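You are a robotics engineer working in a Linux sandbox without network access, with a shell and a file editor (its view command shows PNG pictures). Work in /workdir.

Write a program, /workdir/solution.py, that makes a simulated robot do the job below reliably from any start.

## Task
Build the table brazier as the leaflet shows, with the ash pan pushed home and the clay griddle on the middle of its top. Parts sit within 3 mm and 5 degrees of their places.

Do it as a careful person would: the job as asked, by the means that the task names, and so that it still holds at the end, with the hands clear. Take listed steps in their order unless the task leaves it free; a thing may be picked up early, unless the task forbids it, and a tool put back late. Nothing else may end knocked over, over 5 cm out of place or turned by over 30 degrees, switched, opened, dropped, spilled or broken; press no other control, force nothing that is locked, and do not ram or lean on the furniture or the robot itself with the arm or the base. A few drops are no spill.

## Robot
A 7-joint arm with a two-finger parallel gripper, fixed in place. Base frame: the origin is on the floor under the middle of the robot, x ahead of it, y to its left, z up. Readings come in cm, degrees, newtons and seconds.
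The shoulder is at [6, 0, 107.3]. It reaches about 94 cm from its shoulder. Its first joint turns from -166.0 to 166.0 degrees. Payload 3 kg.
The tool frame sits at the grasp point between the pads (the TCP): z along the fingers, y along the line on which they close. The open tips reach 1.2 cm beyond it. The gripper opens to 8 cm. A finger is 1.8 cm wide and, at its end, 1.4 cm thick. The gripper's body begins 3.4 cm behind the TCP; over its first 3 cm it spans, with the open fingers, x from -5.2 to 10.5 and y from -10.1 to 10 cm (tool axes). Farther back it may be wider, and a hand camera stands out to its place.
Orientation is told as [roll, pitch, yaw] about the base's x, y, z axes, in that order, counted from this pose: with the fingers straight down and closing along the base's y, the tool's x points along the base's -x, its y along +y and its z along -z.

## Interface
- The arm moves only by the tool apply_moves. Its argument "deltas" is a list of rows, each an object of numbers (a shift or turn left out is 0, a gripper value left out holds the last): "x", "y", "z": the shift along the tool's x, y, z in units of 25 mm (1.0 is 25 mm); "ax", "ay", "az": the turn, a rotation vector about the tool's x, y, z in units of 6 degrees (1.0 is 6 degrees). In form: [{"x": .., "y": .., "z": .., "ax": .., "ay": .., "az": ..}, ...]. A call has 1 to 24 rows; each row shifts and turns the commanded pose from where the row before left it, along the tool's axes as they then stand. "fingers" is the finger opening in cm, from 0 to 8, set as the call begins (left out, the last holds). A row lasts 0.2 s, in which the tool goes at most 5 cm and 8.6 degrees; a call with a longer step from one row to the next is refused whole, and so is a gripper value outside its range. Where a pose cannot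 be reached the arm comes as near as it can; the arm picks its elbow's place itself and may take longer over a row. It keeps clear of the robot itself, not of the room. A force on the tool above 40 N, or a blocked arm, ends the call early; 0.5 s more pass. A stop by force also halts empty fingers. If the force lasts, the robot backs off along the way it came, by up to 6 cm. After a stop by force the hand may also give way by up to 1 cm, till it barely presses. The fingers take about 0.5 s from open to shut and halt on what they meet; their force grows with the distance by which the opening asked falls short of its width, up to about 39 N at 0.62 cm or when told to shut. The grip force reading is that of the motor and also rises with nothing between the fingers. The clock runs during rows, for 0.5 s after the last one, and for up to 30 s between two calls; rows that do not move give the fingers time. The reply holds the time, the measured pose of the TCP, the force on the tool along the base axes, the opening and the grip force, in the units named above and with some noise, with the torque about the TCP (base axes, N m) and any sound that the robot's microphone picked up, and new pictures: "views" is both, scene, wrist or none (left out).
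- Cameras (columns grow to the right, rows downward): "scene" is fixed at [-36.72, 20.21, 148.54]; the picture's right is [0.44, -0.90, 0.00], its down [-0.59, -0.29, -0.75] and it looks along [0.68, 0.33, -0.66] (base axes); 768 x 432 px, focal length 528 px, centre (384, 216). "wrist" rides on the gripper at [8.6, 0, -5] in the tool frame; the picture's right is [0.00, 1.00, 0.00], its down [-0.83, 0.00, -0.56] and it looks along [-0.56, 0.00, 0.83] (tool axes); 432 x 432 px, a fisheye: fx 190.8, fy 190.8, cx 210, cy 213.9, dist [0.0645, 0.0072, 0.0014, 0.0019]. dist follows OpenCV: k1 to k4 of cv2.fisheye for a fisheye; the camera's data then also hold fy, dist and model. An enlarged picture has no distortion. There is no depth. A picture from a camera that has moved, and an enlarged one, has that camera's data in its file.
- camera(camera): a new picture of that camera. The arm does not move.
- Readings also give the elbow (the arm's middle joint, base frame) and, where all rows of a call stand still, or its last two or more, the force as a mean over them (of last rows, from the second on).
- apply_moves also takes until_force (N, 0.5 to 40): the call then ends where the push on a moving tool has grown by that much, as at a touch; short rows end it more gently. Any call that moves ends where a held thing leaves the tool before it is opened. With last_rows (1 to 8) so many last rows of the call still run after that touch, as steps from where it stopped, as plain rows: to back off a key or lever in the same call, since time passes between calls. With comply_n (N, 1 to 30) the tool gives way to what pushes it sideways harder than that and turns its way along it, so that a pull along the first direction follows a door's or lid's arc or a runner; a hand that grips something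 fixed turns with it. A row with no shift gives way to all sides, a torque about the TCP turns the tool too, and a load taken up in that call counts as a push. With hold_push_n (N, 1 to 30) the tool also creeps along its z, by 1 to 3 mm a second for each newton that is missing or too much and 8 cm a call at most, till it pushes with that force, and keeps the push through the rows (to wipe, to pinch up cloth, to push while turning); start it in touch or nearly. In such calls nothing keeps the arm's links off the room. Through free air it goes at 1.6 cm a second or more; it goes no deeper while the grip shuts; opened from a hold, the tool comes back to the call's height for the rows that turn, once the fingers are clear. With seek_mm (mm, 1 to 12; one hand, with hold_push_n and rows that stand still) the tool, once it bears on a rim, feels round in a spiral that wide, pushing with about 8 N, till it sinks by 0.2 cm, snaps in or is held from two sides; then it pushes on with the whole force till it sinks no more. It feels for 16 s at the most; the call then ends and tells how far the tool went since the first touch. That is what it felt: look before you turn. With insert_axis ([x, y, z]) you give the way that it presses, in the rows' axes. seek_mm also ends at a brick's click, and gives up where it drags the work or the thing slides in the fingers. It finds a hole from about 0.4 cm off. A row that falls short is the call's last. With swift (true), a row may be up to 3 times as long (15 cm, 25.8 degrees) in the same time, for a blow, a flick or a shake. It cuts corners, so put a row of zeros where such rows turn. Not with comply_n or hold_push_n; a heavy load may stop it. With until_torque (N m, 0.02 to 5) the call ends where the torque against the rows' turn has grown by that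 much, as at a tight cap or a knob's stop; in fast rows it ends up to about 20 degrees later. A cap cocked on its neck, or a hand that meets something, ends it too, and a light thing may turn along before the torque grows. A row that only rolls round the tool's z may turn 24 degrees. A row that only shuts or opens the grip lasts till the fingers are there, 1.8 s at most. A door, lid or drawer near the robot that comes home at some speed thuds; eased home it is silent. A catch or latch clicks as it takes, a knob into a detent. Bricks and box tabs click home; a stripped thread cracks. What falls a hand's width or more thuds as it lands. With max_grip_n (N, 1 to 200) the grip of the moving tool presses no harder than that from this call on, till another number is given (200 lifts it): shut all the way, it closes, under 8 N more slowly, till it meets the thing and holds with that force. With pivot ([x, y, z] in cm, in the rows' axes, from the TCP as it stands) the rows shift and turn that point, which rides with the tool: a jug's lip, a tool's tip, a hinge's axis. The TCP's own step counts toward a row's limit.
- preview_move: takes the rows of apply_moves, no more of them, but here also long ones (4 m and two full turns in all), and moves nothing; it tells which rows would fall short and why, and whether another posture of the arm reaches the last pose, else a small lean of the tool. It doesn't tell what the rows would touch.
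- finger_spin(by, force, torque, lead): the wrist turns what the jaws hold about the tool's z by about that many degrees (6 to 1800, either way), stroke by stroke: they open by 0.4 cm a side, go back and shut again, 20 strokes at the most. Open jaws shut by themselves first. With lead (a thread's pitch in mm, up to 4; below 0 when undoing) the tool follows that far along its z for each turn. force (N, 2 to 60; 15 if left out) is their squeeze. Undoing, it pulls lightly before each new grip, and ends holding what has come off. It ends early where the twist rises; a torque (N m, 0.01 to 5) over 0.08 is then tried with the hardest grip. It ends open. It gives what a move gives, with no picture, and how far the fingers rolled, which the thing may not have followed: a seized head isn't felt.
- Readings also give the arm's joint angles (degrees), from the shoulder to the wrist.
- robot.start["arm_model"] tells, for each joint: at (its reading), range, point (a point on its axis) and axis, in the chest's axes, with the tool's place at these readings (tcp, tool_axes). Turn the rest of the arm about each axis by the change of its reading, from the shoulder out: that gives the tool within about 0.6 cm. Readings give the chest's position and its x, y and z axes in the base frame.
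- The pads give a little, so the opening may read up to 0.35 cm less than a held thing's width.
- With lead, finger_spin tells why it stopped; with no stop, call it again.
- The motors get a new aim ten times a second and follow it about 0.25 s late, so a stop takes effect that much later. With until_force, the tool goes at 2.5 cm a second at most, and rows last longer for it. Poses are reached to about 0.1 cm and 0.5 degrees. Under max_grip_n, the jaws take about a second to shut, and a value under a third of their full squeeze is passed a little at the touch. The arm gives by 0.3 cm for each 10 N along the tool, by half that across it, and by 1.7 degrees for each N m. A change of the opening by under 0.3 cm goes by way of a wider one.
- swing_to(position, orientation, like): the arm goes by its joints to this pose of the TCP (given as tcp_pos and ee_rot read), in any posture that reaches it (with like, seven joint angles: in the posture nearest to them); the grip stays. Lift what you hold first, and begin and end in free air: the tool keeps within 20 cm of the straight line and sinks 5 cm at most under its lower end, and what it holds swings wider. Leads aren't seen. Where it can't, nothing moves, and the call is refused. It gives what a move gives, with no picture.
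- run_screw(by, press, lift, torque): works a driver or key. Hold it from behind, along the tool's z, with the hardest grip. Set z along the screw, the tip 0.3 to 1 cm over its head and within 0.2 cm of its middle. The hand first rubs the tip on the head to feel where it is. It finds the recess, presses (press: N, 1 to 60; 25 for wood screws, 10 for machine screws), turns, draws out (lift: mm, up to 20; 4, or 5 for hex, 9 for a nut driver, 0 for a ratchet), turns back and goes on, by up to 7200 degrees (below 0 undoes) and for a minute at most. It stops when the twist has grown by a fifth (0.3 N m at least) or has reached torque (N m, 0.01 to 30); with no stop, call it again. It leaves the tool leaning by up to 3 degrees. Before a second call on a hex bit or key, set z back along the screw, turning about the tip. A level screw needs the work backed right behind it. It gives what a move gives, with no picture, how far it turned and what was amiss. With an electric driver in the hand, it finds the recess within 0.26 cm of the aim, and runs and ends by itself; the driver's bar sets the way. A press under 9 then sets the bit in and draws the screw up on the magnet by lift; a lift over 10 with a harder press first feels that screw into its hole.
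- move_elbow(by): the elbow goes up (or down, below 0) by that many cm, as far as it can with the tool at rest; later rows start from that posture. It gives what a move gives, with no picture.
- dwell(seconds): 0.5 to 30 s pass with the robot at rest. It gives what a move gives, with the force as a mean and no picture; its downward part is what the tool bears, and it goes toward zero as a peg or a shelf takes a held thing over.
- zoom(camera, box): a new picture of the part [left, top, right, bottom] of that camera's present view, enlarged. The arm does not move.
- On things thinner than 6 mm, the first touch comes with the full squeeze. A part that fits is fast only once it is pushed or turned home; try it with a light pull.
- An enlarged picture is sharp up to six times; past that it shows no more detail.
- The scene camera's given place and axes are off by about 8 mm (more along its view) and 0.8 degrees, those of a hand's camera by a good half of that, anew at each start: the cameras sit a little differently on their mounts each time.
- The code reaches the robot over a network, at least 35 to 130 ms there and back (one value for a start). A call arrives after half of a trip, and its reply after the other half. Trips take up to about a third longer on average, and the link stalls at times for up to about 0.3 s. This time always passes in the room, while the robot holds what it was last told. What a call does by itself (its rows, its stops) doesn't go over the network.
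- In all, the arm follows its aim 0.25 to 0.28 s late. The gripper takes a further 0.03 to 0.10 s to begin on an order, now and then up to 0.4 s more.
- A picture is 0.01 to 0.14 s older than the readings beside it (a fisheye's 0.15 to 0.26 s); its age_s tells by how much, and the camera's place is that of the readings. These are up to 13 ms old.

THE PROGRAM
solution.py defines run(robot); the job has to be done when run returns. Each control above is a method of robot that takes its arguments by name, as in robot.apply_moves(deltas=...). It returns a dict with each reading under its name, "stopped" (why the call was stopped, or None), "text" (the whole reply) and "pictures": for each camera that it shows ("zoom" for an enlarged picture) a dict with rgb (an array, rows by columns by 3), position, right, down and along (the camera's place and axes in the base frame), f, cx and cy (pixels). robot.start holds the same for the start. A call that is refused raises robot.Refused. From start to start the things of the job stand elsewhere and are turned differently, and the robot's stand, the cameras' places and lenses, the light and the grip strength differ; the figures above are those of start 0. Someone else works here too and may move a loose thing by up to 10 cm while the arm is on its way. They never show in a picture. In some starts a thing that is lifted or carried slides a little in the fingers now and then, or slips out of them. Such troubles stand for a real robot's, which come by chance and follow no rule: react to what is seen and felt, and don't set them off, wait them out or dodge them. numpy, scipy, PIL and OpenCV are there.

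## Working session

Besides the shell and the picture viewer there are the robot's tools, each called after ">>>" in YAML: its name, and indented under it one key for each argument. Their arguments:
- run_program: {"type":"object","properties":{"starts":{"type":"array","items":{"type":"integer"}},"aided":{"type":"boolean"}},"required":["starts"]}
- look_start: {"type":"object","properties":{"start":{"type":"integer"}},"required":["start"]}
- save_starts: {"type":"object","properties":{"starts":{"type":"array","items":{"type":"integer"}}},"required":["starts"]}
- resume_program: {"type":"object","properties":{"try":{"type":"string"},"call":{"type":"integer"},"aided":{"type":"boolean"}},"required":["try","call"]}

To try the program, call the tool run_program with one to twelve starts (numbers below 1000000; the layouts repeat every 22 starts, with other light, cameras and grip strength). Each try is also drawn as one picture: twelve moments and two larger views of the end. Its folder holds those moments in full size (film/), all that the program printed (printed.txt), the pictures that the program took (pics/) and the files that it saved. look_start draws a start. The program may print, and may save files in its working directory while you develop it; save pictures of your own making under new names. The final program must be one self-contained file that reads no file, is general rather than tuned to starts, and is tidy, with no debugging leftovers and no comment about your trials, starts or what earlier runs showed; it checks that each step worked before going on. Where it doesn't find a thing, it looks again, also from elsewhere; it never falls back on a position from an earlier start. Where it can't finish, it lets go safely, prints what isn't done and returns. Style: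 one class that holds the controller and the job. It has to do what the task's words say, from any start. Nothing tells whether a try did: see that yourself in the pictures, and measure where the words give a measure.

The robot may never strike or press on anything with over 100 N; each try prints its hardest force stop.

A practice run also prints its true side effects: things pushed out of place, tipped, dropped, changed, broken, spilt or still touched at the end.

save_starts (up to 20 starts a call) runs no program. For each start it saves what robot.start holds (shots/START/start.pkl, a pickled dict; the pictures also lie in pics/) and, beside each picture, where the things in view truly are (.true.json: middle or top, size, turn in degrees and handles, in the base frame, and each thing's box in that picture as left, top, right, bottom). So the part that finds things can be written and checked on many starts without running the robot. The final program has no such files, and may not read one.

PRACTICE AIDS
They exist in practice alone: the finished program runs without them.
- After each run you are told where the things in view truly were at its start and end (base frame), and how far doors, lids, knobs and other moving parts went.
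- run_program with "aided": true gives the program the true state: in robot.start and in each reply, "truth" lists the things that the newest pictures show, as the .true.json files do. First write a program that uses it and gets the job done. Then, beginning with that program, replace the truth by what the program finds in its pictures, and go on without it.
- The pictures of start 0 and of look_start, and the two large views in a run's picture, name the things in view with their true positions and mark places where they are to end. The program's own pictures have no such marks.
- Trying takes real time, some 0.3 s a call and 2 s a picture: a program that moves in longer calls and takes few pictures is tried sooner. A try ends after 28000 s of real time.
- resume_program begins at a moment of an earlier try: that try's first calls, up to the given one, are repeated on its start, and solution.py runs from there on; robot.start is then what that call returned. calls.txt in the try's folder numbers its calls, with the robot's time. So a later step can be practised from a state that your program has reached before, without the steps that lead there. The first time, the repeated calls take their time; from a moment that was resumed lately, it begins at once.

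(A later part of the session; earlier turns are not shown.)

```bash
cd /workdir; ls; wc -l src/*; ls work; cat src/a_head* src/b_shape* src/c_parts*
```

```text
pics
runs
shots
solution.py
src
start0
work
   74 src/a_head.py
   69 src/b_shape.py
   97 src/c_parts.py
  267 src/d_vision.py
  114 src/e_arm.py
  144 src/f_find.py
  135 src/g_plan.py
  128 src/h_move.py
  201 src/i_look.py
   75 src/j_plan.py
  137 src/k_handle.py
   87 src/l_job.py
 1528 total
a1.py
a2.py
a3.py
a4.py
a5.py
a6.py
cal004.pkl
cal006.pkl
cols.py
crops.py
debug.py
det.py
det2.py
dev.py
e1.py
ed.py
found0.pkl
found10.pkl
found13.pkl
found14.pkl
found18.pkl
found2.pkl
found20.pkl
found21.pkl
found3.pkl
found4.pkl
found6.pkl
found8.pkl
g1.py
g2.py
g3.py
g4.py
geo.py
layouts.py
lens.pkl
lg.sh
lib0.py
m1.png
make.py
mont.py
o1.txt
o2.txt
off.py
off2.py
ov0.png
ov10.png
ov13.png
ov14.png
ov18.png
ov2.png
ov20.png
ov21.png
ov3.png
ov4.png
ov6.png
ov8.png
sg.py
sg2.py
sg3.py
show.py
show.sh
show2.py
sm.sh
src_bak1
src_bak2
survey_rec.py
t1.py
x0.py
x1.py
x2.py
x3.py
"""Builds the table brazier.

Every part is found by fitting its shape to the hand camera's pictures, once on the
table and once more in the fingers, and is then brought home under force control.
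Lengths are in cm, angles in degrees, poses are 4 x 4 matrices in the robot's frame.
"""
from itertools import product
from types import SimpleNamespace as Record

import cv2
import numpy as np
from numpy.linalg import inv as inverse
from scipy.spatial.transform import Rotation

X, Y, Z = np.eye(3)


# ---------------------------------------------------------------- poses

def shift(x=0.0, y=0.0, z=0.0):
    pose = np.eye(4)
    pose[:3, 3] = x, y, z
    return pose


def turn(axis, degrees):
    pose = np.eye(4)
    pose[:3, :3] = cv2.Rodrigues(np.radians(degrees) * np.asarray(axis, float))[0]
    return pose


def nudge(step):
    """The pose of a shift (cm) and a rotation vector (radians)."""
    pose = shift(*step[:3])
    pose[:3, :3] = cv2.Rodrigues(np.array(step[3:], float))[0]
    return pose


def carry(pose, points):
    return np.asarray(points, float) @ pose[:3, :3].T + pose[:3, 3]


def rotation_vector(matrix):
    return Rotation.from_matrix(matrix[:3, :3]).as_rotvec()


def gap(a, b):
    """Distance and angle between two poses."""
    between = inverse(a) @ b
    return np.linalg.norm(between[:3, 3]), np.degrees(np.linalg.norm(rotation_vector(between)))


def aside(a, b):
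    """How far the one pose is from lying straight above the other; a turn counts at 6 cm from its axis."""
    return np.linalg.norm(a[:2, 3] - b[:2, 3]) + gap(a, b)[1] / 10


def heading(vector):
    return np.degrees(np.arctan2(vector[1], vector[0]))


def slant(vector):
    """Angle between a unit vector and straight up."""
    return np.degrees(np.arccos(np.clip(vector[2], -1, 1)))


def wrap(degrees):
    return (degrees + 180) % 360 - 180


def unit(vector):
    return vector / np.maximum(np.linalg.norm(vector, axis=-1, keepdims=True), 1e-9)


# ---------------------------------------------------------------- shapes

ANY, BLUE, RED, CLAY, IRON, METAL, PAPER, SHINE = range(8)


def rectangle(x0, x1, y0, y1):
    return [(x0, y0), (x1, y0), (x1, y1), (x0, y1)]


def circle(x, y, radius, sides=16):
    angles = np.arange(sides) * 2 * np.pi / sides
    return np.c_[x + radius * np.cos(angles), y + radius * np.sin(angles)]


def prism(outline, low, high, tint, place=np.eye(4), holes=(), ends=(0, 1), blocks=None):
    """An outline (anticlockwise) drawn out along z: its edges, and boxes that fill it.

    An edge is its two ends and the normals of its two faces. `ends` tells which of the
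    lower and upper rims stand free.
    """
    edges = []
    for ring in [np.array(outline, float)] + [np.array(hole, float)[::-1] for hole in holes]:
        along = unit(np.roll(ring, -1, 0) - ring)
        outward = np.c_[along[:, 1], -along[:, 0], np.zeros(len(ring))]
        for i, corner in enumerate(ring):
            following = ring[(i + 1) % len(ring)]
            for end in ends:
                height = high if end else low
                edges.append([(*corner, height), (*following, height), outward[i], Z if end else -Z])
            if np.cross(outward[i - 1], outward[i])[2] > 0 and high - low > 0.5:
                edges.append([(*corner, low), (*corner, high), outward[i - 1], outward[i]])
    edges = np.array(edges, float) @ place[:3, :3].T
    edges[:, :2] += place[:3, 3]
    if blocks is None:
        (x0, y0), (x1, y1) = np.min(outline, 0), np.max(outline, 0)
        blocks = [(x0, x1, y0, y1)]
    corners = [carry(place, [(x0, y0, low), (x1, y1, high)]) for x0, x1, y0, y1 in blocks]
    return Record(edges=edges, tint=tint, boxes=[(c.min(0), c.max(0)) for c in corners])


def block(x0, x1, y0, y1, z0, z1, tint, **options):
    return prism(rectangle(x0, x1, y0, y1), z0, z1, tint, **options)


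def shape(*solids, spacing=0.3):
    """A part: points along its edges, to fit to pictures, and boxes, to hide things and to avoid."""
    rows, tints, owners = [], [], []
    for number, solid in enumerate(solids):
        for start, end, first, second in solid.edges:
            count = max(1, int(round(np.linalg.norm(end - start) / spacing)))
            for fraction in (np.arange(count) + 0.5) / count:
                rows.append([start + fraction * (end - start), unit(end - start), first, second])
            tints += [solid.tint] * count
            owners += [number] * count
    rows = np.array(rows)
    return Record(points=rows[:, 0], tangents=rows[:, 1], first=rows[:, 2], second=rows[:, 3],
                  tints=np.array(tints), owners=np.array(owners),
                  boxes=np.array([box for solid in solids for box in solid.boxes]),
                  box_owners=np.array([n for n, solid in enumerate(solids) for _ in solid.boxes]))


def joined(part, other, place):
    """The shape of a part with another one set square on it."""
    moved = Record(points=carry(place, other.points), boxes=np.sort(carry(place, other.boxes), 1), tints=other.tints,
                   owners=other.owners + part.owners.max() + 1, box_owners=other.box_owners + part.owners.max() + 1,
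                   **{name: getattr(other, name) @ place[:3, :3].T for name in ("tangents", "first", "second")})
    return Record(**{name: np.concatenate([values, getattr(moved, name)]) for name, values in vars(part).items()})


# ---------------------------------------------------------------- the kit

FLOOR, POST_TOP, PIN_TOP = 1.8, 10.9, 11.9     # heights on the base, from the table
GROOVE = 6.6                                   # from the base's middle to a wall's plane
WALL_HEIGHT, LEDGE = 9.0, 3.8                  # from a wall's lower edge
HANDLE_OUT, HANDLE_UP = 1.7, 6.8
RACK_FLOOR, RACK_SLOTS = 0.8, (-6.0, -2.75, 0.45, 5.05)
FRAME_HEIGHT = 2.1
UPRIGHT = turn(X, 90)
QUARTERS = [turn(Z, angle) for angle in (0, 90, 180, 270)]


def fourfold(corner):
    return [tuple(carry(quarter, (*point, 0))[:2]) for quarter in QUARTERS for point in corner]


def rounded_square(half, radius):
    return fourfold(circle(half - radius, half - radius, radius, 8)[:3])


def base_shape():
    """Origin on the table amid the posts; the apron points along -y."""
    plate = rounded_square(7.8, 0.8)
    plate[9:9] = [(-5, -7.8), (-5, -10.5), (5, -10.5), (5, -7.8)]
    solids = [prism(plate, 1.2, FLOOR - 0.02, IRON, blocks=[(-7.8, 7.8, -7.8, 7.8), (-5, 5, -10.5, -7.8)])]
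    for quarter in QUARTERS:
        solids += [block(5.8, 7.39, 5.8, 7.39, FLOOR, POST_TOP - 0.01, IRON, place=quarter, ends=(1,)),
                   prism(circle(6.95, 6.95, 0.3, 12), POST_TOP, PIN_TOP - 0.12, ANY, place=quarter, ends=(1,))]
    return shape(*solids)


def wall_shape(tint, notch=False, handle=False):
    """Origin amid the lower edge, z up, y towards the outside. Bare steel mirrors, so its top edge shines."""
    plate = [(6, 0), (6.3, 0.6), (6.3, WALL_HEIGHT), (-6.3, WALL_HEIGHT), (-6.3, 0.6), (-6, 0)]
    blocks = None
    if notch:
        plate += [(-4.3, 0), (-4.3, 3), (4.3, 3), (4.3, 0)]
        blocks = [(-6.3, 6.3, 3, WALL_HEIGHT), (-6.3, -4.3, 0, 3), (4.3, 6.3, 0, 3)]
    solids = [prism(plate, -0.1, 0.1, tint, place=UPRIGHT, blocks=blocks)]
    if tint == ANY:
        solids.append(block(-6.3, 6.3, -0.1, 0.1, WALL_HEIGHT + 0.002, WALL_HEIGHT + 0.004, SHINE))
    if handle:
        rod = circle(0, 0, 0.17, 12)
        solids += [block(-4, 4, -1.5, -0.1, LEDGE - 0.25, LEDGE, tint),
                   prism(rod, -2.1, 2.1, METAL, place=shift(0, HANDLE_OUT, HANDLE_UP) @ turn(Y, 90), ends=())]
        solids += [prism(rod, 0.1, 1.3, METAL, place=shift(x, 0, HANDLE_UP) @ turn(X, -90), ends=())
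                   for x in (-2.5, 2.5)]
    return shape(*solids)


def pan_shape():
    """Origin under the middle of the front plate's back; the tray lies along +y."""
    return shape(block(-3.98, 3.98, 0, 12.03, 0, 2.32, METAL), block(-4.8, 4.8, -0.22, 0, 0, 3.4, RED),
                 block(-0.65, 0.65, -2.72, -0.22, 0.5, 2.48, CLAY))


def grate_shape():
    """The fin stands along x."""
    slots = [rectangle(x - 0.4, x + 0.4, y, y + 4.2) for x in np.arange(-3, 4) * 1.5 for y in (-5, 0.8)]
    return shape(prism(fourfold([(6.3, 5.65), (5.65, 5.65), (5.65, 6.3)]), 0, 0.4, IRON, holes=slots),
                 block(-1.3, 1.3, -0.48, 0.48, 0.4, 3, IRON, ends=(1,)), spacing=0.4)


def frame_shape():
    holes = [rounded_square(5.2, 0.3)] + [circle(x, y, 0.4, 12) for x, y in fourfold([(6.95, 6.95)])]
    bands = [(-7.8, 7.8, 5.2, 7.8), (-7.8, 7.8, -7.8, -5.2), (5.2, 7.8, -5.2, 5.2), (-7.8, -5.2, -5.2, 5.2)]
    return shape(prism(rounded_square(7.8, 0.5), 0, 0.3, RED, holes=holes, blocks=bands),
                 *[block(5.32, 7.68, -0.28, 0.28, 0.3, FRAME_HEIGHT - 0.03, RED, place=quarter, ends=(1,))
                   for quarter in QUARTERS])


def griddle_shape():
    """The lugs stand on the x axis."""
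    dish = [(-x, x, -y, y) for x, y in ((8.0, 2.1), (7.1, 4.2), (5.8, 5.8), (4.2, 7.1), (2.1, 8.0))]
    rim = prism(circle(0, 0, 8.3, 90), 1.25, 1.28, CLAY, blocks=dish)
    rim.boxes.append(((-5.2, -5.2, 0), (5.2, 5.2, 1.2)))
    return shape(rim, *[block(7.25, 8.1, -1.5, 1.5, 1.3, 2.95, CLAY, place=half, ends=(1,)) for half in QUARTERS[::2]])


def rack_shape():
    ribs = [block(-7.46, 7.46, y + side - 0.28, y + side + 0.28, RACK_FLOOR, 2.2, ANY, ends=(1,))
            for y in RACK_SLOTS for side in (-0.48, 0.48)]
    return shape(block(-7.5, 7.5, -8, 8, 0, RACK_FLOOR, ANY), *ribs, spacing=0.6)


def leaflet_shape():
    """Origin amid the lower edge; the board lies in the x-y plane and faces +z."""
    return shape(block(-21, 21, 0, 30, -0.3, 0, PAPER), spacing=1.0)


SHAPES = {"base": base_shape(), "pierced wall": wall_shape(ANY), "handle wall": wall_shape(BLUE, handle=True),
          "draught wall": wall_shape(RED, notch=True), "ash pan": pan_shape(), "grate": grate_shape(),
          "pot frame": frame_shape(), "griddle": griddle_shape(), "rack": rack_shape(),
          "leaflet": leaflet_shape()}
LEAFLET = shift(3, 20.3, 0.45) @ turn(X, 60.6)      # where it leans, seen from the base
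```

```bash
cd /workdir; cat src/d_vision* src/e_arm* src/f_find*
```

```text
# ---------------------------------------------------------------- pictures

def ramp(value, none, full):
    return np.clip((value - none) / (full - none), 0, 1)


def tint_maps(rgb):
    """For each tint, how well the colours go with it, from 0 to 1."""
    logs = np.log(rgb + 6.0)
    red, yellow = logs[..., 0] - logs[..., 1], logs[..., 1] - logs[..., 2]
    light = rgb.mean(-1)
    grey = ramp(red, 0.30, 0.18) * ramp(red, -0.25, -0.12) * ramp(yellow, 0.24, 0.14)
    maps = {ANY: np.ones_like(red),
            BLUE: ramp(-red - yellow, 0.05, 0.35),
            RED: ramp(red - yellow, 0.15, 0.4) * ramp(red, 0.3, 0.55),
            CLAY: ramp(red, 0.30, 0.42) * ramp(red - yellow, 0.65, 0.45) * ramp(red - yellow, -0.15, 0.0),
            IRON: grey * ramp(light, 165, 125),
            METAL: np.maximum(grey, 0.35),
            PAPER: ramp(yellow, 0.19, 0.12) * ramp(np.abs(red), 0.25, 0.15) * ramp(light, 120, 160),
            SHINE: ramp(np.abs(yellow), 0.24, 0.14) * ramp(red, 0.25, 0.15) * ramp(light, 105, 150)}
    return np.stack([maps[tint] for tint in sorted(maps)], -1).astype(np.float32)


def project(view, points):
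    """Pixels of points that are given in the camera's frame."""
    x, y, z = np.moveaxis(points, -1, 0)
    if view.dist is None:
        scale = view.f / np.maximum(z, 1e-3)
    else:
        radius = np.maximum(np.hypot(x, y), 1e-9)
        angle = np.arctan2(radius, z)
        scale = view.f * angle * np.polyval([*view.dist[::-1], 1], angle * angle) / radius
    return np.stack([view.cx + scale * x, view.cy + scale * y], -1)


def in_picture(view, points, pixels, margin):
    height, width = view.rgb.shape[:2]
    u, v = np.moveaxis(pixels, -1, 0)
    inside = (u > margin) & (v > margin) & (u < width - margin - 1) & (v < height - margin - 1)
    return inside & (points[..., 2] > view.cone * np.linalg.norm(points, axis=-1))


def sample(image, pixels):
    pixels = pixels.astype(np.float32)
    return cv2.remap(image, pixels[..., 0], pixels[..., 1], cv2.INTER_LINEAR,
                     borderMode=cv2.BORDER_REPLICATE)


def crossed(boxes, eye, points):
    """For each point and box: does the box stand between the point and the eye?"""
    ray = (eye - points).astype(np.float32)
    ray[np.abs(ray) < 1e-6] = 1e-6
    enter, leave = np.float32(0.004), np.float32(1)
    for axis in range(3):
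        a, b = ((boxes[:, side, axis].astype(np.float32) - points[:, axis, None].astype(np.float32))
                / ray[:, axis, None] for side in (0, 1))
        enter, leave = np.maximum(enter, np.minimum(a, b)), np.minimum(leave, np.maximum(a, b))
    return enter < leave


def hidden(points, eye, screens):
    """Which points the screens (pairs of pose and boxes) hide from the eye."""
    result = np.zeros(len(points), bool)
    for pose, boxes in screens:
        back = inverse(pose)
        result |= crossed(boxes, carry(back, eye), carry(back, points)).any(1)
    return result


def outline(view, camera, part, pose, screens):
    """The points of a part that make up its outline in a view: numbers, pixels, outward normals, pixels per cm."""
    to_camera = inverse(camera) @ pose
    eye = inverse(to_camera)[:3, 3]
    sight = eye - part.points
    faces = (np.sum(sight * part.first, 1) > 0) != (np.sum(sight * part.second, 1) > 0)
    index = np.flatnonzero(faces)
    points = carry(to_camera, part.points[index])
    index = index[in_picture(view, points, project(view, points), 4)]
    covered = crossed(part.boxes, eye, part.points[index]) & (part.owners[index, None] != part.box_owners)
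    index = index[~covered.any(1)]
    index = index[~hidden(carry(pose, part.points[index]), camera[:3, 3], screens)]
    points = part.points[index]
    pixels = project(view, carry(to_camera, points))
    along = project(view, carry(to_camera, points + 0.02 * part.tangents[index])) - pixels
    normals = unit(along[:, ::-1] * (1, -1))
    out = np.cross(part.tangents[index], unit(sight[index]))
    out *= np.sign(np.sum(out * (part.first[index] + part.second[index]), 1))[:, None]
    step = np.sum((project(view, carry(to_camera, points + 0.02 * unit(out))) - pixels) * normals, 1)
    return index, pixels, normals * np.sign(step)[:, None], np.maximum(np.abs(step) / 0.02, 1e-3)


def find_edges(view, pixels, normals, tints, reach):
    """Looks across an outline for the step from the part's tint to another.

    Gives each step's offset along the normal (pixels) and how clear it is (0 to 1).
    """
    span = int(np.ceil(min(reach.max(), 60))) + 4
    steps = np.arange(-span, span + 1.0)
    lines = pixels[:, None] + steps[None, :, None] * normals[:, None]
    side = 1.2 * (normals[:, ::-1] * (1, -1))[:, None]
    colours = sum(sample(view.rgb, lines + k * side) for k in (-1, 0, 1)) / 3
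    own = np.take_along_axis(tint_maps(colours), tints[:, None, None], 2)[..., 0]
    slope = np.linalg.norm(colours[:, 2:] - colours[:, :-2], axis=2)
    before, here, after = slope[:, 1:-3], slope[:, 2:-2], slope[:, 3:-1]
    inner = np.max([own[:, :-6], own[:, 1:-5], own[:, 2:-4] * (tints == SHINE)[:, None]], 0)
    outer = np.where((tints == ANY)[:, None], 0.5, np.minimum(own[:, 6:], own[:, 5:-1]))
    clear = here ** 2 / (here ** 2 + 18.0 ** 2) * inner * (1 - 0.6 * outer)
    clear *= (here >= before) & (here > after)
    offsets = steps[3:-3] + 0.5 * (before - after) / np.minimum(before + after - 2 * here, -1e-6)
    near = np.exp(-(steps[3:-3] / reach[:, None]) ** 2) * (np.abs(steps[3:-3]) <= reach[:, None] + 1)
    best = np.argmax(clear * near * np.sqrt(here), 1)[:, None]
    pick = lambda values: np.take_along_axis(values, best, 1)[:, 0]
    return np.clip(pick(offsets), -span, span), pick(clear * (near > 0))


def match(view, camera, part, pose, screens, reach):
    """Pairs a part's outline with the edges in a view, up to `reach` cm from it.

    Enamel mirrors at a grazing angle, so there its tint does not count.
    """
    index, pixels, normals, scale = outline(view, camera, part, pose, screens + [view.hand])
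    if len(index) < 3:
        return None
    sight = unit(carry(inverse(pose), camera[:3, 3]) - part.points[index])
    facing = np.maximum(np.sum(sight * part.first[index], 1), np.sum(sight * part.second[index], 1))
    tints = np.where((facing < 0.2) & np.isin(part.tints[index], (BLUE, RED)), ANY, part.tints[index])
    offsets, clear = find_edges(view, pixels, normals, tints, np.maximum(reach * scale, 2.5))
    return Record(index=index, pixels=pixels, normals=normals, scale=scale, offsets=offsets, clear=clear)


def support(views, part, pose, screens, evenly=False):
    """The share of a part's visible outline that lies on edges, and the number of points in that outline.

    With `evenly`, the small solids of the part count for about as much as the large ones.
    """
    found = [m for m in (match(view, view.camera, part, pose, screens, 0.1) for view in views) if m]
    if not found:
        return 0.0, 0
    hits = np.concatenate([(m.clear > 0.12) & (np.abs(m.offsets) < np.maximum(1.1, 0.06 * m.scale)) for m in found])
    owners = np.concatenate([part.owners[m.index] for m in found])
    return float(np.average(hits, weights=1 / (np.bincount(owners)[owners] + 25) if evenly else None)), len(hits)


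def fit(views, part, pose, freedom, reaches, screens, pivot=None, lens_freedom=None):
    """Moves a part until its outline lies on the edges in the views.

    `freedom` tells how far (cm, degrees) it may well be off along and about the axes of `pivot`.
    With `lens_freedom`, the camera's seat on the hand is corrected too. Gives both results.
    """
    pivot = pose if pivot is None else pivot
    spread = np.r_[freedom, np.zeros(6) if lens_freedom is None else lens_freedom]
    stiffness = 1 / np.maximum(spread * np.tile(np.repeat([1, np.pi / 180], 3), 2), 1e-6) ** 2
    local, state = inverse(pivot) @ pose, np.zeros(12)
    for reach in reaches:
        pose = pivot @ nudge(state[:6]) @ local
        square, pull = np.diag(stiffness), -stiffness * state
        for view in views:
            camera = view.camera @ nudge(state[6:])
            m = match(view, camera, part, pose, screens, reach)
            if m is None:
                continue
            world = carry(pose, part.points[m.index])
            points = carry(inverse(camera), world)
            slope = np.stack([np.sum((project(view, points + 1e-3 * axis) - m.pixels) * m.normals, 1)
                              for axis in np.eye(3)], 1) / 1e-3
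            own = slope @ camera[:3, :3].T @ pivot[:3, :3]
            lever = carry(inverse(pivot), world) - state[:3]
            rows = np.c_[own, np.cross(lever, own), -slope, -np.cross(points, slope)]
            weight = m.clear / (1 + (m.offsets / np.maximum(0.5 * reach * m.scale, 0.8)) ** 2) ** 2
            weight /= 3 + (m.scale * (0.03 + 0.4 * reach)) ** 2
            square += rows.T @ (rows * weight[:, None])
            pull += rows.T @ (weight * m.offsets)
        state += np.linalg.solve(square, pull)
    return pivot @ nudge(state[:6]) @ local, nudge(state[6:])


def filling(part):
    """Points inside a part, with their tints and their weights."""
    inside, tints = [], []
    for (low, high), owner in zip(part.boxes, part.box_owners):
        counts = np.maximum(1, np.round((high - low) / 0.7)).astype(int)
        lattice = np.stack(np.meshgrid(*[(np.arange(n) + 0.5) / n for n in counts]), -1).reshape(-1, 3)
        inside.append(low + lattice * (high - low))
        tints += [part.tints[part.owners == owner][0]] * len(lattice)
    inside, tints = np.concatenate(inside), np.array(tints)
    weights = np.bincount(tints)[tints] ** -0.8 * np.select([tints == ANY, tints == METAL], [0.001, 0.4], 1)
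    return inside, tints, weights / weights.sum()


def tinted(views, part, pose, screens):
    """How well the colours where a part should show go with its tints, from 0 to 1."""
    points, tints, weights = (values[::3] for values in filling(part))
    points, total, seen = carry(pose, points), 0.0, 1e-3
    for view in views:
        local = carry(inverse(view.camera), points)
        pixels = project(view, local)
        vote = weights * in_picture(view, local, pixels, 1) * ~hidden(points, view.camera[:3, 3], screens + [view.hand])
        total += vote @ tint_maps(sample(view.rgb, pixels[None]))[0, np.arange(len(tints)), tints]
        seen += vote.sum()
    return total / seen


def stencil(part, rest):
    """Points that should show a resting part's tints, and, weighted below zero, points that should not."""
    inside, tints, weights = filling(part)
    inside = carry(rest, inside)
    around = (inside[:, None] + 1.1 * np.array([X, Y, -X, -Y])).reshape(-1, 3)
    free = np.ones(len(around), bool)
    for height in (-0.6, 0, 0.6):
        local = carry(inverse(rest), around + height * Z)[:, None]
        free &= ~np.all((local > part.boxes[:, 0] - 0.4) & (local < part.boxes[:, 1] + 0.4), 2).any(1)
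    against = np.repeat(weights, 4)[free]
    return (np.r_[inside, around[free]], np.r_[tints, np.repeat(tints, 4)[free]],
            np.r_[weights, -0.5 * against / against.sum()])


def uncovered(view, screens):
    """1 for the pixels that show none of the screens, else 0."""
    mask = np.ones(view.rgb.shape[:2], np.float32)
    lattice = np.array(list(product((0, 0.5, 1), repeat=3)))
    for pose, boxes in screens:
        for low, high in boxes:
            points = carry(inverse(view.camera) @ pose, low + lattice * (high - low))
            pixels = project(view, points[points[:, 2] > 0])
            if len(pixels) > 2:
                cv2.fillConvexPoly(mask, cv2.convexHull(np.round(pixels).astype(np.int32)), 0)
    return mask


def likely_poses(views, part, rest, yaws, centre, radius, screens, count=20):
    """Places round `centre` at which the views agree on a part's tints, the best first."""
    cell, storey = 0.4, 0.8
    points, tints, weights = stencil(part, rest)
    half = int(np.linalg.norm(points[:, :2], axis=1).max() / cell) + 2
    cells = int(radius / cell)
    line = np.arange(-cells - half, cells + half + 1) * cell
    storeys = (points[:, 2] // storey).astype(int)
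    maps = [(np.log(0.1 + tint_maps(view.rgb)), uncovered(view, screens + [view.hand])) for view in views]
    layers = []
    for number, tint in set(zip(storeys, tints)):
        chosen = (storeys == number) & (tints == tint)
        grid = np.stack(np.meshgrid(line, line, points[chosen, 2].mean()), -1)[:, :, 0] + centre
        total, seen = 0.3 * np.log(0.2), 0.3
        for view, (logs, mask) in zip(views, maps):
            local = carry(inverse(view.camera), grid)
            pixels = project(view, local)
            vote = sample(mask, pixels) * in_picture(view, local, pixels, 1)
            total, seen = total + vote * sample(logs[..., tint], pixels), seen + vote
        layers.append(((np.exp(total / seen) - 0.1).astype(np.float32), chosen))
    peaks = []
    for yaw in yaws:
        spots = np.round(carry(turn(Z, yaw), points)[:, :2] / cell).astype(int) + half
        score = 0
        for layer, chosen in layers:
            mask = np.zeros((2 * half + 1, 2 * half + 1), np.float32)
            np.add.at(mask, (spots[chosen, 1], spots[chosen, 0]), weights[chosen])
            score = score + cv2.matchTemplate(layer, mask, cv2.TM_CCORR)
        for row, column in np.argwhere((score == cv2.dilate(score, np.ones((5, 5)))) & (score > 0.1)):
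            place = centre + cell * np.array([column - cells, row - cells, 0])
            peaks.append((score[row, column], yaw, place))
    kept = []
    for score, yaw, place in sorted(peaks, key=lambda peak: -peak[0]):
        if all(np.linalg.norm(place - other) > 1.5 or abs(wrap(yaw - angle)) > 16 for angle, other in kept):
            kept.append((yaw, place))
            if len(kept) == count:
                break
    return [shift(*place) @ turn(Z, yaw) @ rest for yaw, place in kept]
# ---------------------------------------------------------------- arm and hand

DOWN = turn(Y, 180)                            # the tool with its fingers straight down
TIP = 1.15                                     # how far the finger tips reach beyond the TCP
CAMERA_MOUNT = shift(8.62, 0, -5.04) @ turn(Y, -34.27) @ turn(Z, 90)
HAND = np.array([[(-2.3, -10.2, -6), (2.3, 10.2, -3.4)], [(-3.1, -10.2, -10.5), (3.1, 10.2, -6)],
                 [(-5.3, -1.8, -8.8), (-2, 1.8, -3.9)], [(6.9, -1.4, -9), (10.6, 1.4, -4.6)],
                 [(3, -0.7, -10.2), (7, 0.7, -6.5)], [(-4.5, -9.5, -15), (4.5, 10.2, -10.5)]])


def hand_boxes(opening):
    """The hand's body and fingers in the tool frame."""
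    half = opening / 2
    finger = np.array([[(-0.9, half, -0.9), (0.9, half + 1.4, TIP)],
                       [(-1.05, half + 0.4, -3.4), (1.05, half + 2.3, -0.9)]])
    return np.concatenate([HAND, finger, np.sort(finger * (1, -1, 1), axis=1)])


def blocks_at(pose, boxes):
    """Boxes as rows of centre, three axes and half sizes."""
    rows = np.empty((len(boxes), 5, 3))
    rows[:, 0], rows[:, 1:4], rows[:, 4] = carry(pose, boxes.mean(1)), pose[:3, :3].T, np.ptp(boxes, axis=1) / 2
    return rows


def clearance(these, those):
    """The least gap between two sets of blocks, below zero if they overlap (separating axes)."""
    radius = np.linalg.norm(these[:, None, 4], axis=2) + np.linalg.norm(those[:, 4], axis=1)
    i, j = np.nonzero(np.linalg.norm(these[:, None, 0] - those[:, 0], axis=2) < radius + 4)
    if not len(i):
        return 4.0
    a, b = these[i], those[j]
    mixed = np.cross(a[:, 1:4, None], b[:, None, 1:4]).reshape(-1, 9, 3)
    axes = np.concatenate([a[:, 1:4], b[:, 1:4], unit(mixed + 1e-7 * a[:, 1:2])], 1)
    width = sum(np.abs(axes @ c[:, 1:4].transpose(0, 2, 1)) @ c[:, 4, :, None] for c in (a, b))
    apart = np.abs(axes @ (a[:, 0] - b[:, 0])[:, :, None]) - width
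    return min(4.0, float(apart.max(1).min()))


def lowest(blocks):
    return float(np.min(blocks[:, 0, 2] - np.sum(np.abs(blocks[:, 1:4, 2]) * blocks[:, 4], 1)))


def arm_from(start):
    """The arm's joints in the robot's frame, from the readings at the start."""
    model, chest = start["arm_model"], np.array(start["chest position"])
    tool = shift(*(chest + model["tcp"]))
    tool[:3, :3] = Rotation.from_matrix(np.transpose(model["tool_axes"])).as_matrix()
    return Record(at=np.radians(model["at"]), limits=np.radians(model["range"]).T, tool=tool,
                  points=chest + model["point"], axes=unit(np.array(model["axis"])))


def forward(arm, joints):
    """For rows of joint angles (radians): tool poses, and each joint's point and axis."""
    frame = np.tile(np.eye(4), (len(joints), 1, 1))
    points, axes = np.empty((2, len(joints), 7, 3))
    for n, (point, axis) in enumerate(zip(arm.points, arm.axes)):
        points[:, n], axes[:, n] = frame[:, :3, :3] @ point + frame[:, :3, 3], frame[:, :3, :3] @ axis
        angle = (joints[:, n] - arm.at[n])[:, None, None]
        skew = np.cross(np.eye(3), axis)
        step = np.tile(np.eye(4), (len(joints), 1, 1))
        step[:, :3, :3] += np.sin(angle) * skew + (1 - np.cos(angle)) * (skew @ skew)
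        step[:, :3, 3] = point - step[:, :3, :3] @ point
        frame = frame @ step
    return frame @ arm.tool, points, axes


def postures(arm, poses, seeds=None):
    """Joint angles with the elbow up for these tool poses, and for each the room left (degrees).

    The room is the least distance of a joint from its end or of the elbow from straight;
    it is below zero where the pose is out of reach.
    """
    poses = np.reshape(poses, (-1, 4, 4))
    low, high = arm.limits.copy()
    low[3], low[5] = np.radians(27), np.radians(-20)
    if seeds is None:
        bearing = heading((poses[:, :3, 3] - 12 * poses[:, :3, 2] - arm.points[0]).T)
        level = Rotation.from_matrix(poses[:, :3, :3] @ DOWN[:3, :3]).as_quat()
        yaw = 2 * np.degrees(np.arctan2(level[:, 2], level[:, 3]))
        seeds = np.tile([0.0, 25, 0, 100, 0, 60, 0], (len(poses), 1))
        seeds[:, 0], seeds[:, 6] = bearing, wrap(bearing - yaw + 45) - 45
        seeds = np.radians(seeds)
    joints = np.array(np.broadcast_to(seeds, (len(poses), 7)))
    for sweep in range(40):
        reached, points, axes = forward(arm, joints)
        twist = Rotation.from_matrix(poses[:, :3, :3] @ reached[:, :3, :3].transpose(0, 2, 1)).as_rotvec()
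        error = np.c_[poses[:, :3, 3] - reached[:, :3, 3], 30 * twist]
        jacobian = np.concatenate([np.cross(axes, reached[:, None, :3, 3] - points), 30 * axes], 2)
        wish = 0.3 * (np.exp(-5 * (joints - low)) - np.exp(-5 * (high - joints)))
        wish[:, 2] -= 0.3 * joints[:, 2]
        wish *= sweep < 30
        square = jacobian.transpose(0, 2, 1) @ jacobian + np.eye(6) * (8 if sweep < 12 else 0.5)
        rest = error[..., None] - jacobian.transpose(0, 2, 1) @ wish[..., None]
        step = wish + (jacobian @ np.linalg.solve(square, rest))[..., 0]
        step /= np.maximum(1, np.abs(step).max(1, keepdims=True) / 0.35)
        joints = np.clip(joints + step, low, high)
    room = np.degrees(np.minimum(joints - low, high - joints).min(1))
    return joints, np.where(np.linalg.norm(error, axis=1) < 0.05, room, -1.0)


def wrist_blocks(arm, joints):
    """Blocks round the forearm and the wrist."""
    _, (points,), (axes,) = forward(arm, joints[None])
    offset = unit(points[6] - points[5] - axes[6] * np.dot(points[6] - points[5], axes[6]))
    return np.array([[points[5] + 4.2 * offset, offset, axes[5], axes[6], (9.4, 5.5, 6)],
                     [points[5] - 14 * axes[4], axes[4], axes[5], np.cross(axes[4], axes[5]), (18, 10, 5)]])




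def outward(arm, pose):
    """The level direction from the shoulder to a pose."""
    return unit((pose[:3, 3] - arm.points[0]) * (1, 1, 0))


# ---------------------------------------------------------------- finding the parts

ROUGH, FINE = (1.5, 1.1, 0.8, 0.6, 0.4, 0.3, 0.2), (0.5, 0.4, 0.3, 0.2, 0.15, 0.1, 0.07, 0.05)
FLAT, IN_SLOT, PROPPED = (3, 3, 0.01, 0, 0, 20), (3, 2, 0.01, 0.4, 0, 10), (3, 3, 1, 10, 8, 20)
BUILT_IN = (0.3, 0.3, 0.3, 1.5, 1.5, 3)
SLOT = np.array([[(-7.5, -0.8, -0.1), (7.5, 0.8, 1.4)]])
NEXT_SLOTS = [shift(x) for x in (0, -1.5, 1.5)]      # the grate looks much the same one slot on
IN_RACK = shift(z=RACK_FLOOR)
HANDLE_ON_TOP = shift(0, 4.35, 2.43) @ turn(X, 105)
RESTS = {"base": [(np.eye(4), 360)], "ash pan": [(shift(y=-4.65), 360)], "grate": [(np.eye(4), 180)],
         "pot frame": [(np.eye(4), 90)], "griddle": [(np.eye(4), 180)], "draught wall": [(IN_RACK, 180)],
         "handle wall": [(HANDLE_ON_TOP, 360)]}


def thing(kind, pose):
    return Record(kind=kind, part=SHAPES[kind], pose=pose, placed=False)


def middle(item):
    return carry(item.pose, (item.part.boxes.min((0, 1)) + item.part.boxes.max((0, 1))) / 2)


def points_of(item):
    return carry(item.pose, item.part.points)


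def lies(item):
    return item.kind.endswith("wall") and slant(item.pose[:3, 2]) > 30


def screens_of(things, *left_out):
    return [(other.pose, other.part.boxes) for other in things if all(other is not item for item in left_out)]


def settled(views, item, reaches, screens):
    """The item as it fits the views best, resting as it does now, with its share of matched outline."""
    if item.placed:
        freedom, pivot = BUILT_IN, shift(*middle(item))
    elif lies(item):
        freedom, pivot = PROPPED, item.pose @ shift(z=WALL_HEIGHT / 2) @ turn(X, -90)
    elif item.kind.endswith("wall"):
        freedom, pivot = IN_SLOT, item.pose
        screens = screens + [(item.pose, SLOT)]
    else:
        freedom, pivot = FLAT, shift(*middle(item))
    result = thing(item.kind, fit(views, item.part, item.pose, freedom, reaches, screens, pivot)[0])
    share, count = support(views, item.part, result.pose, screens)
    result.count = count
    result.tint = tinted(views, item.part, result.pose, screens)
    result.score = share * count / (count + 15) * ramp(result.tint, 0, 0.7)
    return result


def in_fingers(views, item, pads, screens):
    """The pose of a held item, which may have turned about the pads or slid down between them."""
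    down = unit(pads[:3, :3] @ (pads[2, :3] * (-1, 0, -1)))

    def attempt(guess, reaches):
        pose, _ = fit(views, item.part, guess, item.grip.play, reaches, screens, pads)
        away = np.linalg.norm(carry(pose @ inverse(item.pose), pads[:3, 3]) - pads[:3, 3])
        return support(views, item.part, pose, screens, evenly=True)[0] - gap(pose, item.pose)[1] / 200 - away / 50, pose

    tried = [attempt(item.pose, FINE)]
    if tried[0][0] < 0.85:
        moves = [(0, angle) for angle in (0, 3, -3, 6, -6, 10, -10, 15, -15, 22, -22, 30, -30)]
        moves += product((0.7, 1.4, 2.1, 2.8), (0, 7, -7, 16, -16))
        guesses = [shift(*slid * down) @ pads @ turn(Y, angle) @ inverse(pads) @ item.pose for slid, angle in moves]
        rough = sorted((attempt(guess, (0.8, 0.5, 0.3, 0.15, 0.08)) for guess in guesses), key=lambda fitted: -fitted[0])
        tried += [attempt(pose, FINE) for _, pose in rough[:3]]
    return max(tried, key=lambda fitted: fitted[0])[1]


def twins(item):
    """Poses in which a part looks nearly as it does in this one."""
    if item.kind == "griddle":
        moves = [turn(Z, angle) for angle in range(0, 180, 12)]
    elif item.kind == "base":
        moves = QUARTERS
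    elif item.kind == "grate":
        moves = [quarter @ slot for quarter in QUARTERS[:2] for slot in NEXT_SLOTS]
    elif item.kind == "handle wall" and lies(item):
        about = shift(*middle(item))
        return [about @ quarter @ inverse(about) @ item.pose for quarter in QUARTERS]
    elif item.kind == "handle wall":
        moves = QUARTERS[::2]
    elif item.kind == "ash pan":
        moves = [np.eye(4), shift(y=12) @ turn(Z, 180)]
    else:
        moves = QUARTERS[:1]
    return [item.pose @ move for move in moves]


def nearest(views, point, count):
    """The views that show a point best."""
    def remoteness(view):
        local = carry(inverse(view.camera), point)
        return np.linalg.norm(local) + 100 * (not in_picture(view, local, project(view, local), 25) or local[1] > 0.3 * local[2])
    return sorted(views, key=remoteness)[:count]


def overlaps(item, others):
    """Does the item take up room that another thing has?"""
    blocks = blocks_at(item.pose, item.part.boxes)
    return any(np.linalg.norm(middle(other) - middle(item)) < 1.5
               or clearance(blocks, blocks_at(other.pose, other.part.boxes)) < -0.7
               for other in others if "rack" not in (item.kind, other.kind))


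def best_of(views, kind, guesses, others):
    """The best of the fits that begin at these guesses, or None."""
    screens = screens_of(others)

    def ranked(poses, reaches):
        items = [thing(kind, pose) for pose in poses]
        items = [settled(nearest(views, middle(item), 4), item, reaches, screens) for item in items]
        return sorted((item for item in items if not overlaps(item, others)), key=lambda item: -item.score)

    first = ranked(guesses, ROUGH)[:2]
    second = ranked([pose for item in first for pose in twins(item)], ROUGH[1:] + FINE[4:6])
    return second[0] if second else None


def search(views, kind, centre, radius, others):
    """The likeliest part of this kind round a point on the table, or None."""
    wide = [view for view in views if view.dist is not None]
    screens = screens_of([other for other in others if other.kind != "rack"])
    guesses = [pose for rest, period in RESTS.get(kind, ())
               for pose in likely_poses(wide, SHAPES[kind], rest, np.arange(0, period, 10), centre, radius, screens)]
    racked = [other for other in others if other.kind.endswith("wall") and not lies(other) and not other.placed]
    for wall in racked[:1]:
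        level = shift(*wall.pose[:3, 3]) @ turn(Z, heading(wall.pose[:3, 0]))
        for half in QUARTERS[::2]:
            if kind == "rack":
                guesses += [level @ half @ shift(0, -slot, -RACK_FLOOR) for slot in RACK_SLOTS]
            elif kind.endswith("wall"):
                guesses += [level @ shift(y=y) @ half for y in np.arange(-12, 12.1, 1.2) if abs(y) > 2]
    if kind.endswith("wall"):
        guesses += [rack.pose @ shift(0, slot, RACK_FLOOR) @ half for rack in others if rack.kind == "rack"
                    for slot in RACK_SLOTS for half in QUARTERS[::2]]
    if kind == "base":
        guesses += [pose @ turn(Z, angle) for pose in guesses[:3] for angle in range(10, 90, 10)]
    return best_of(views, kind, guesses, others)
```

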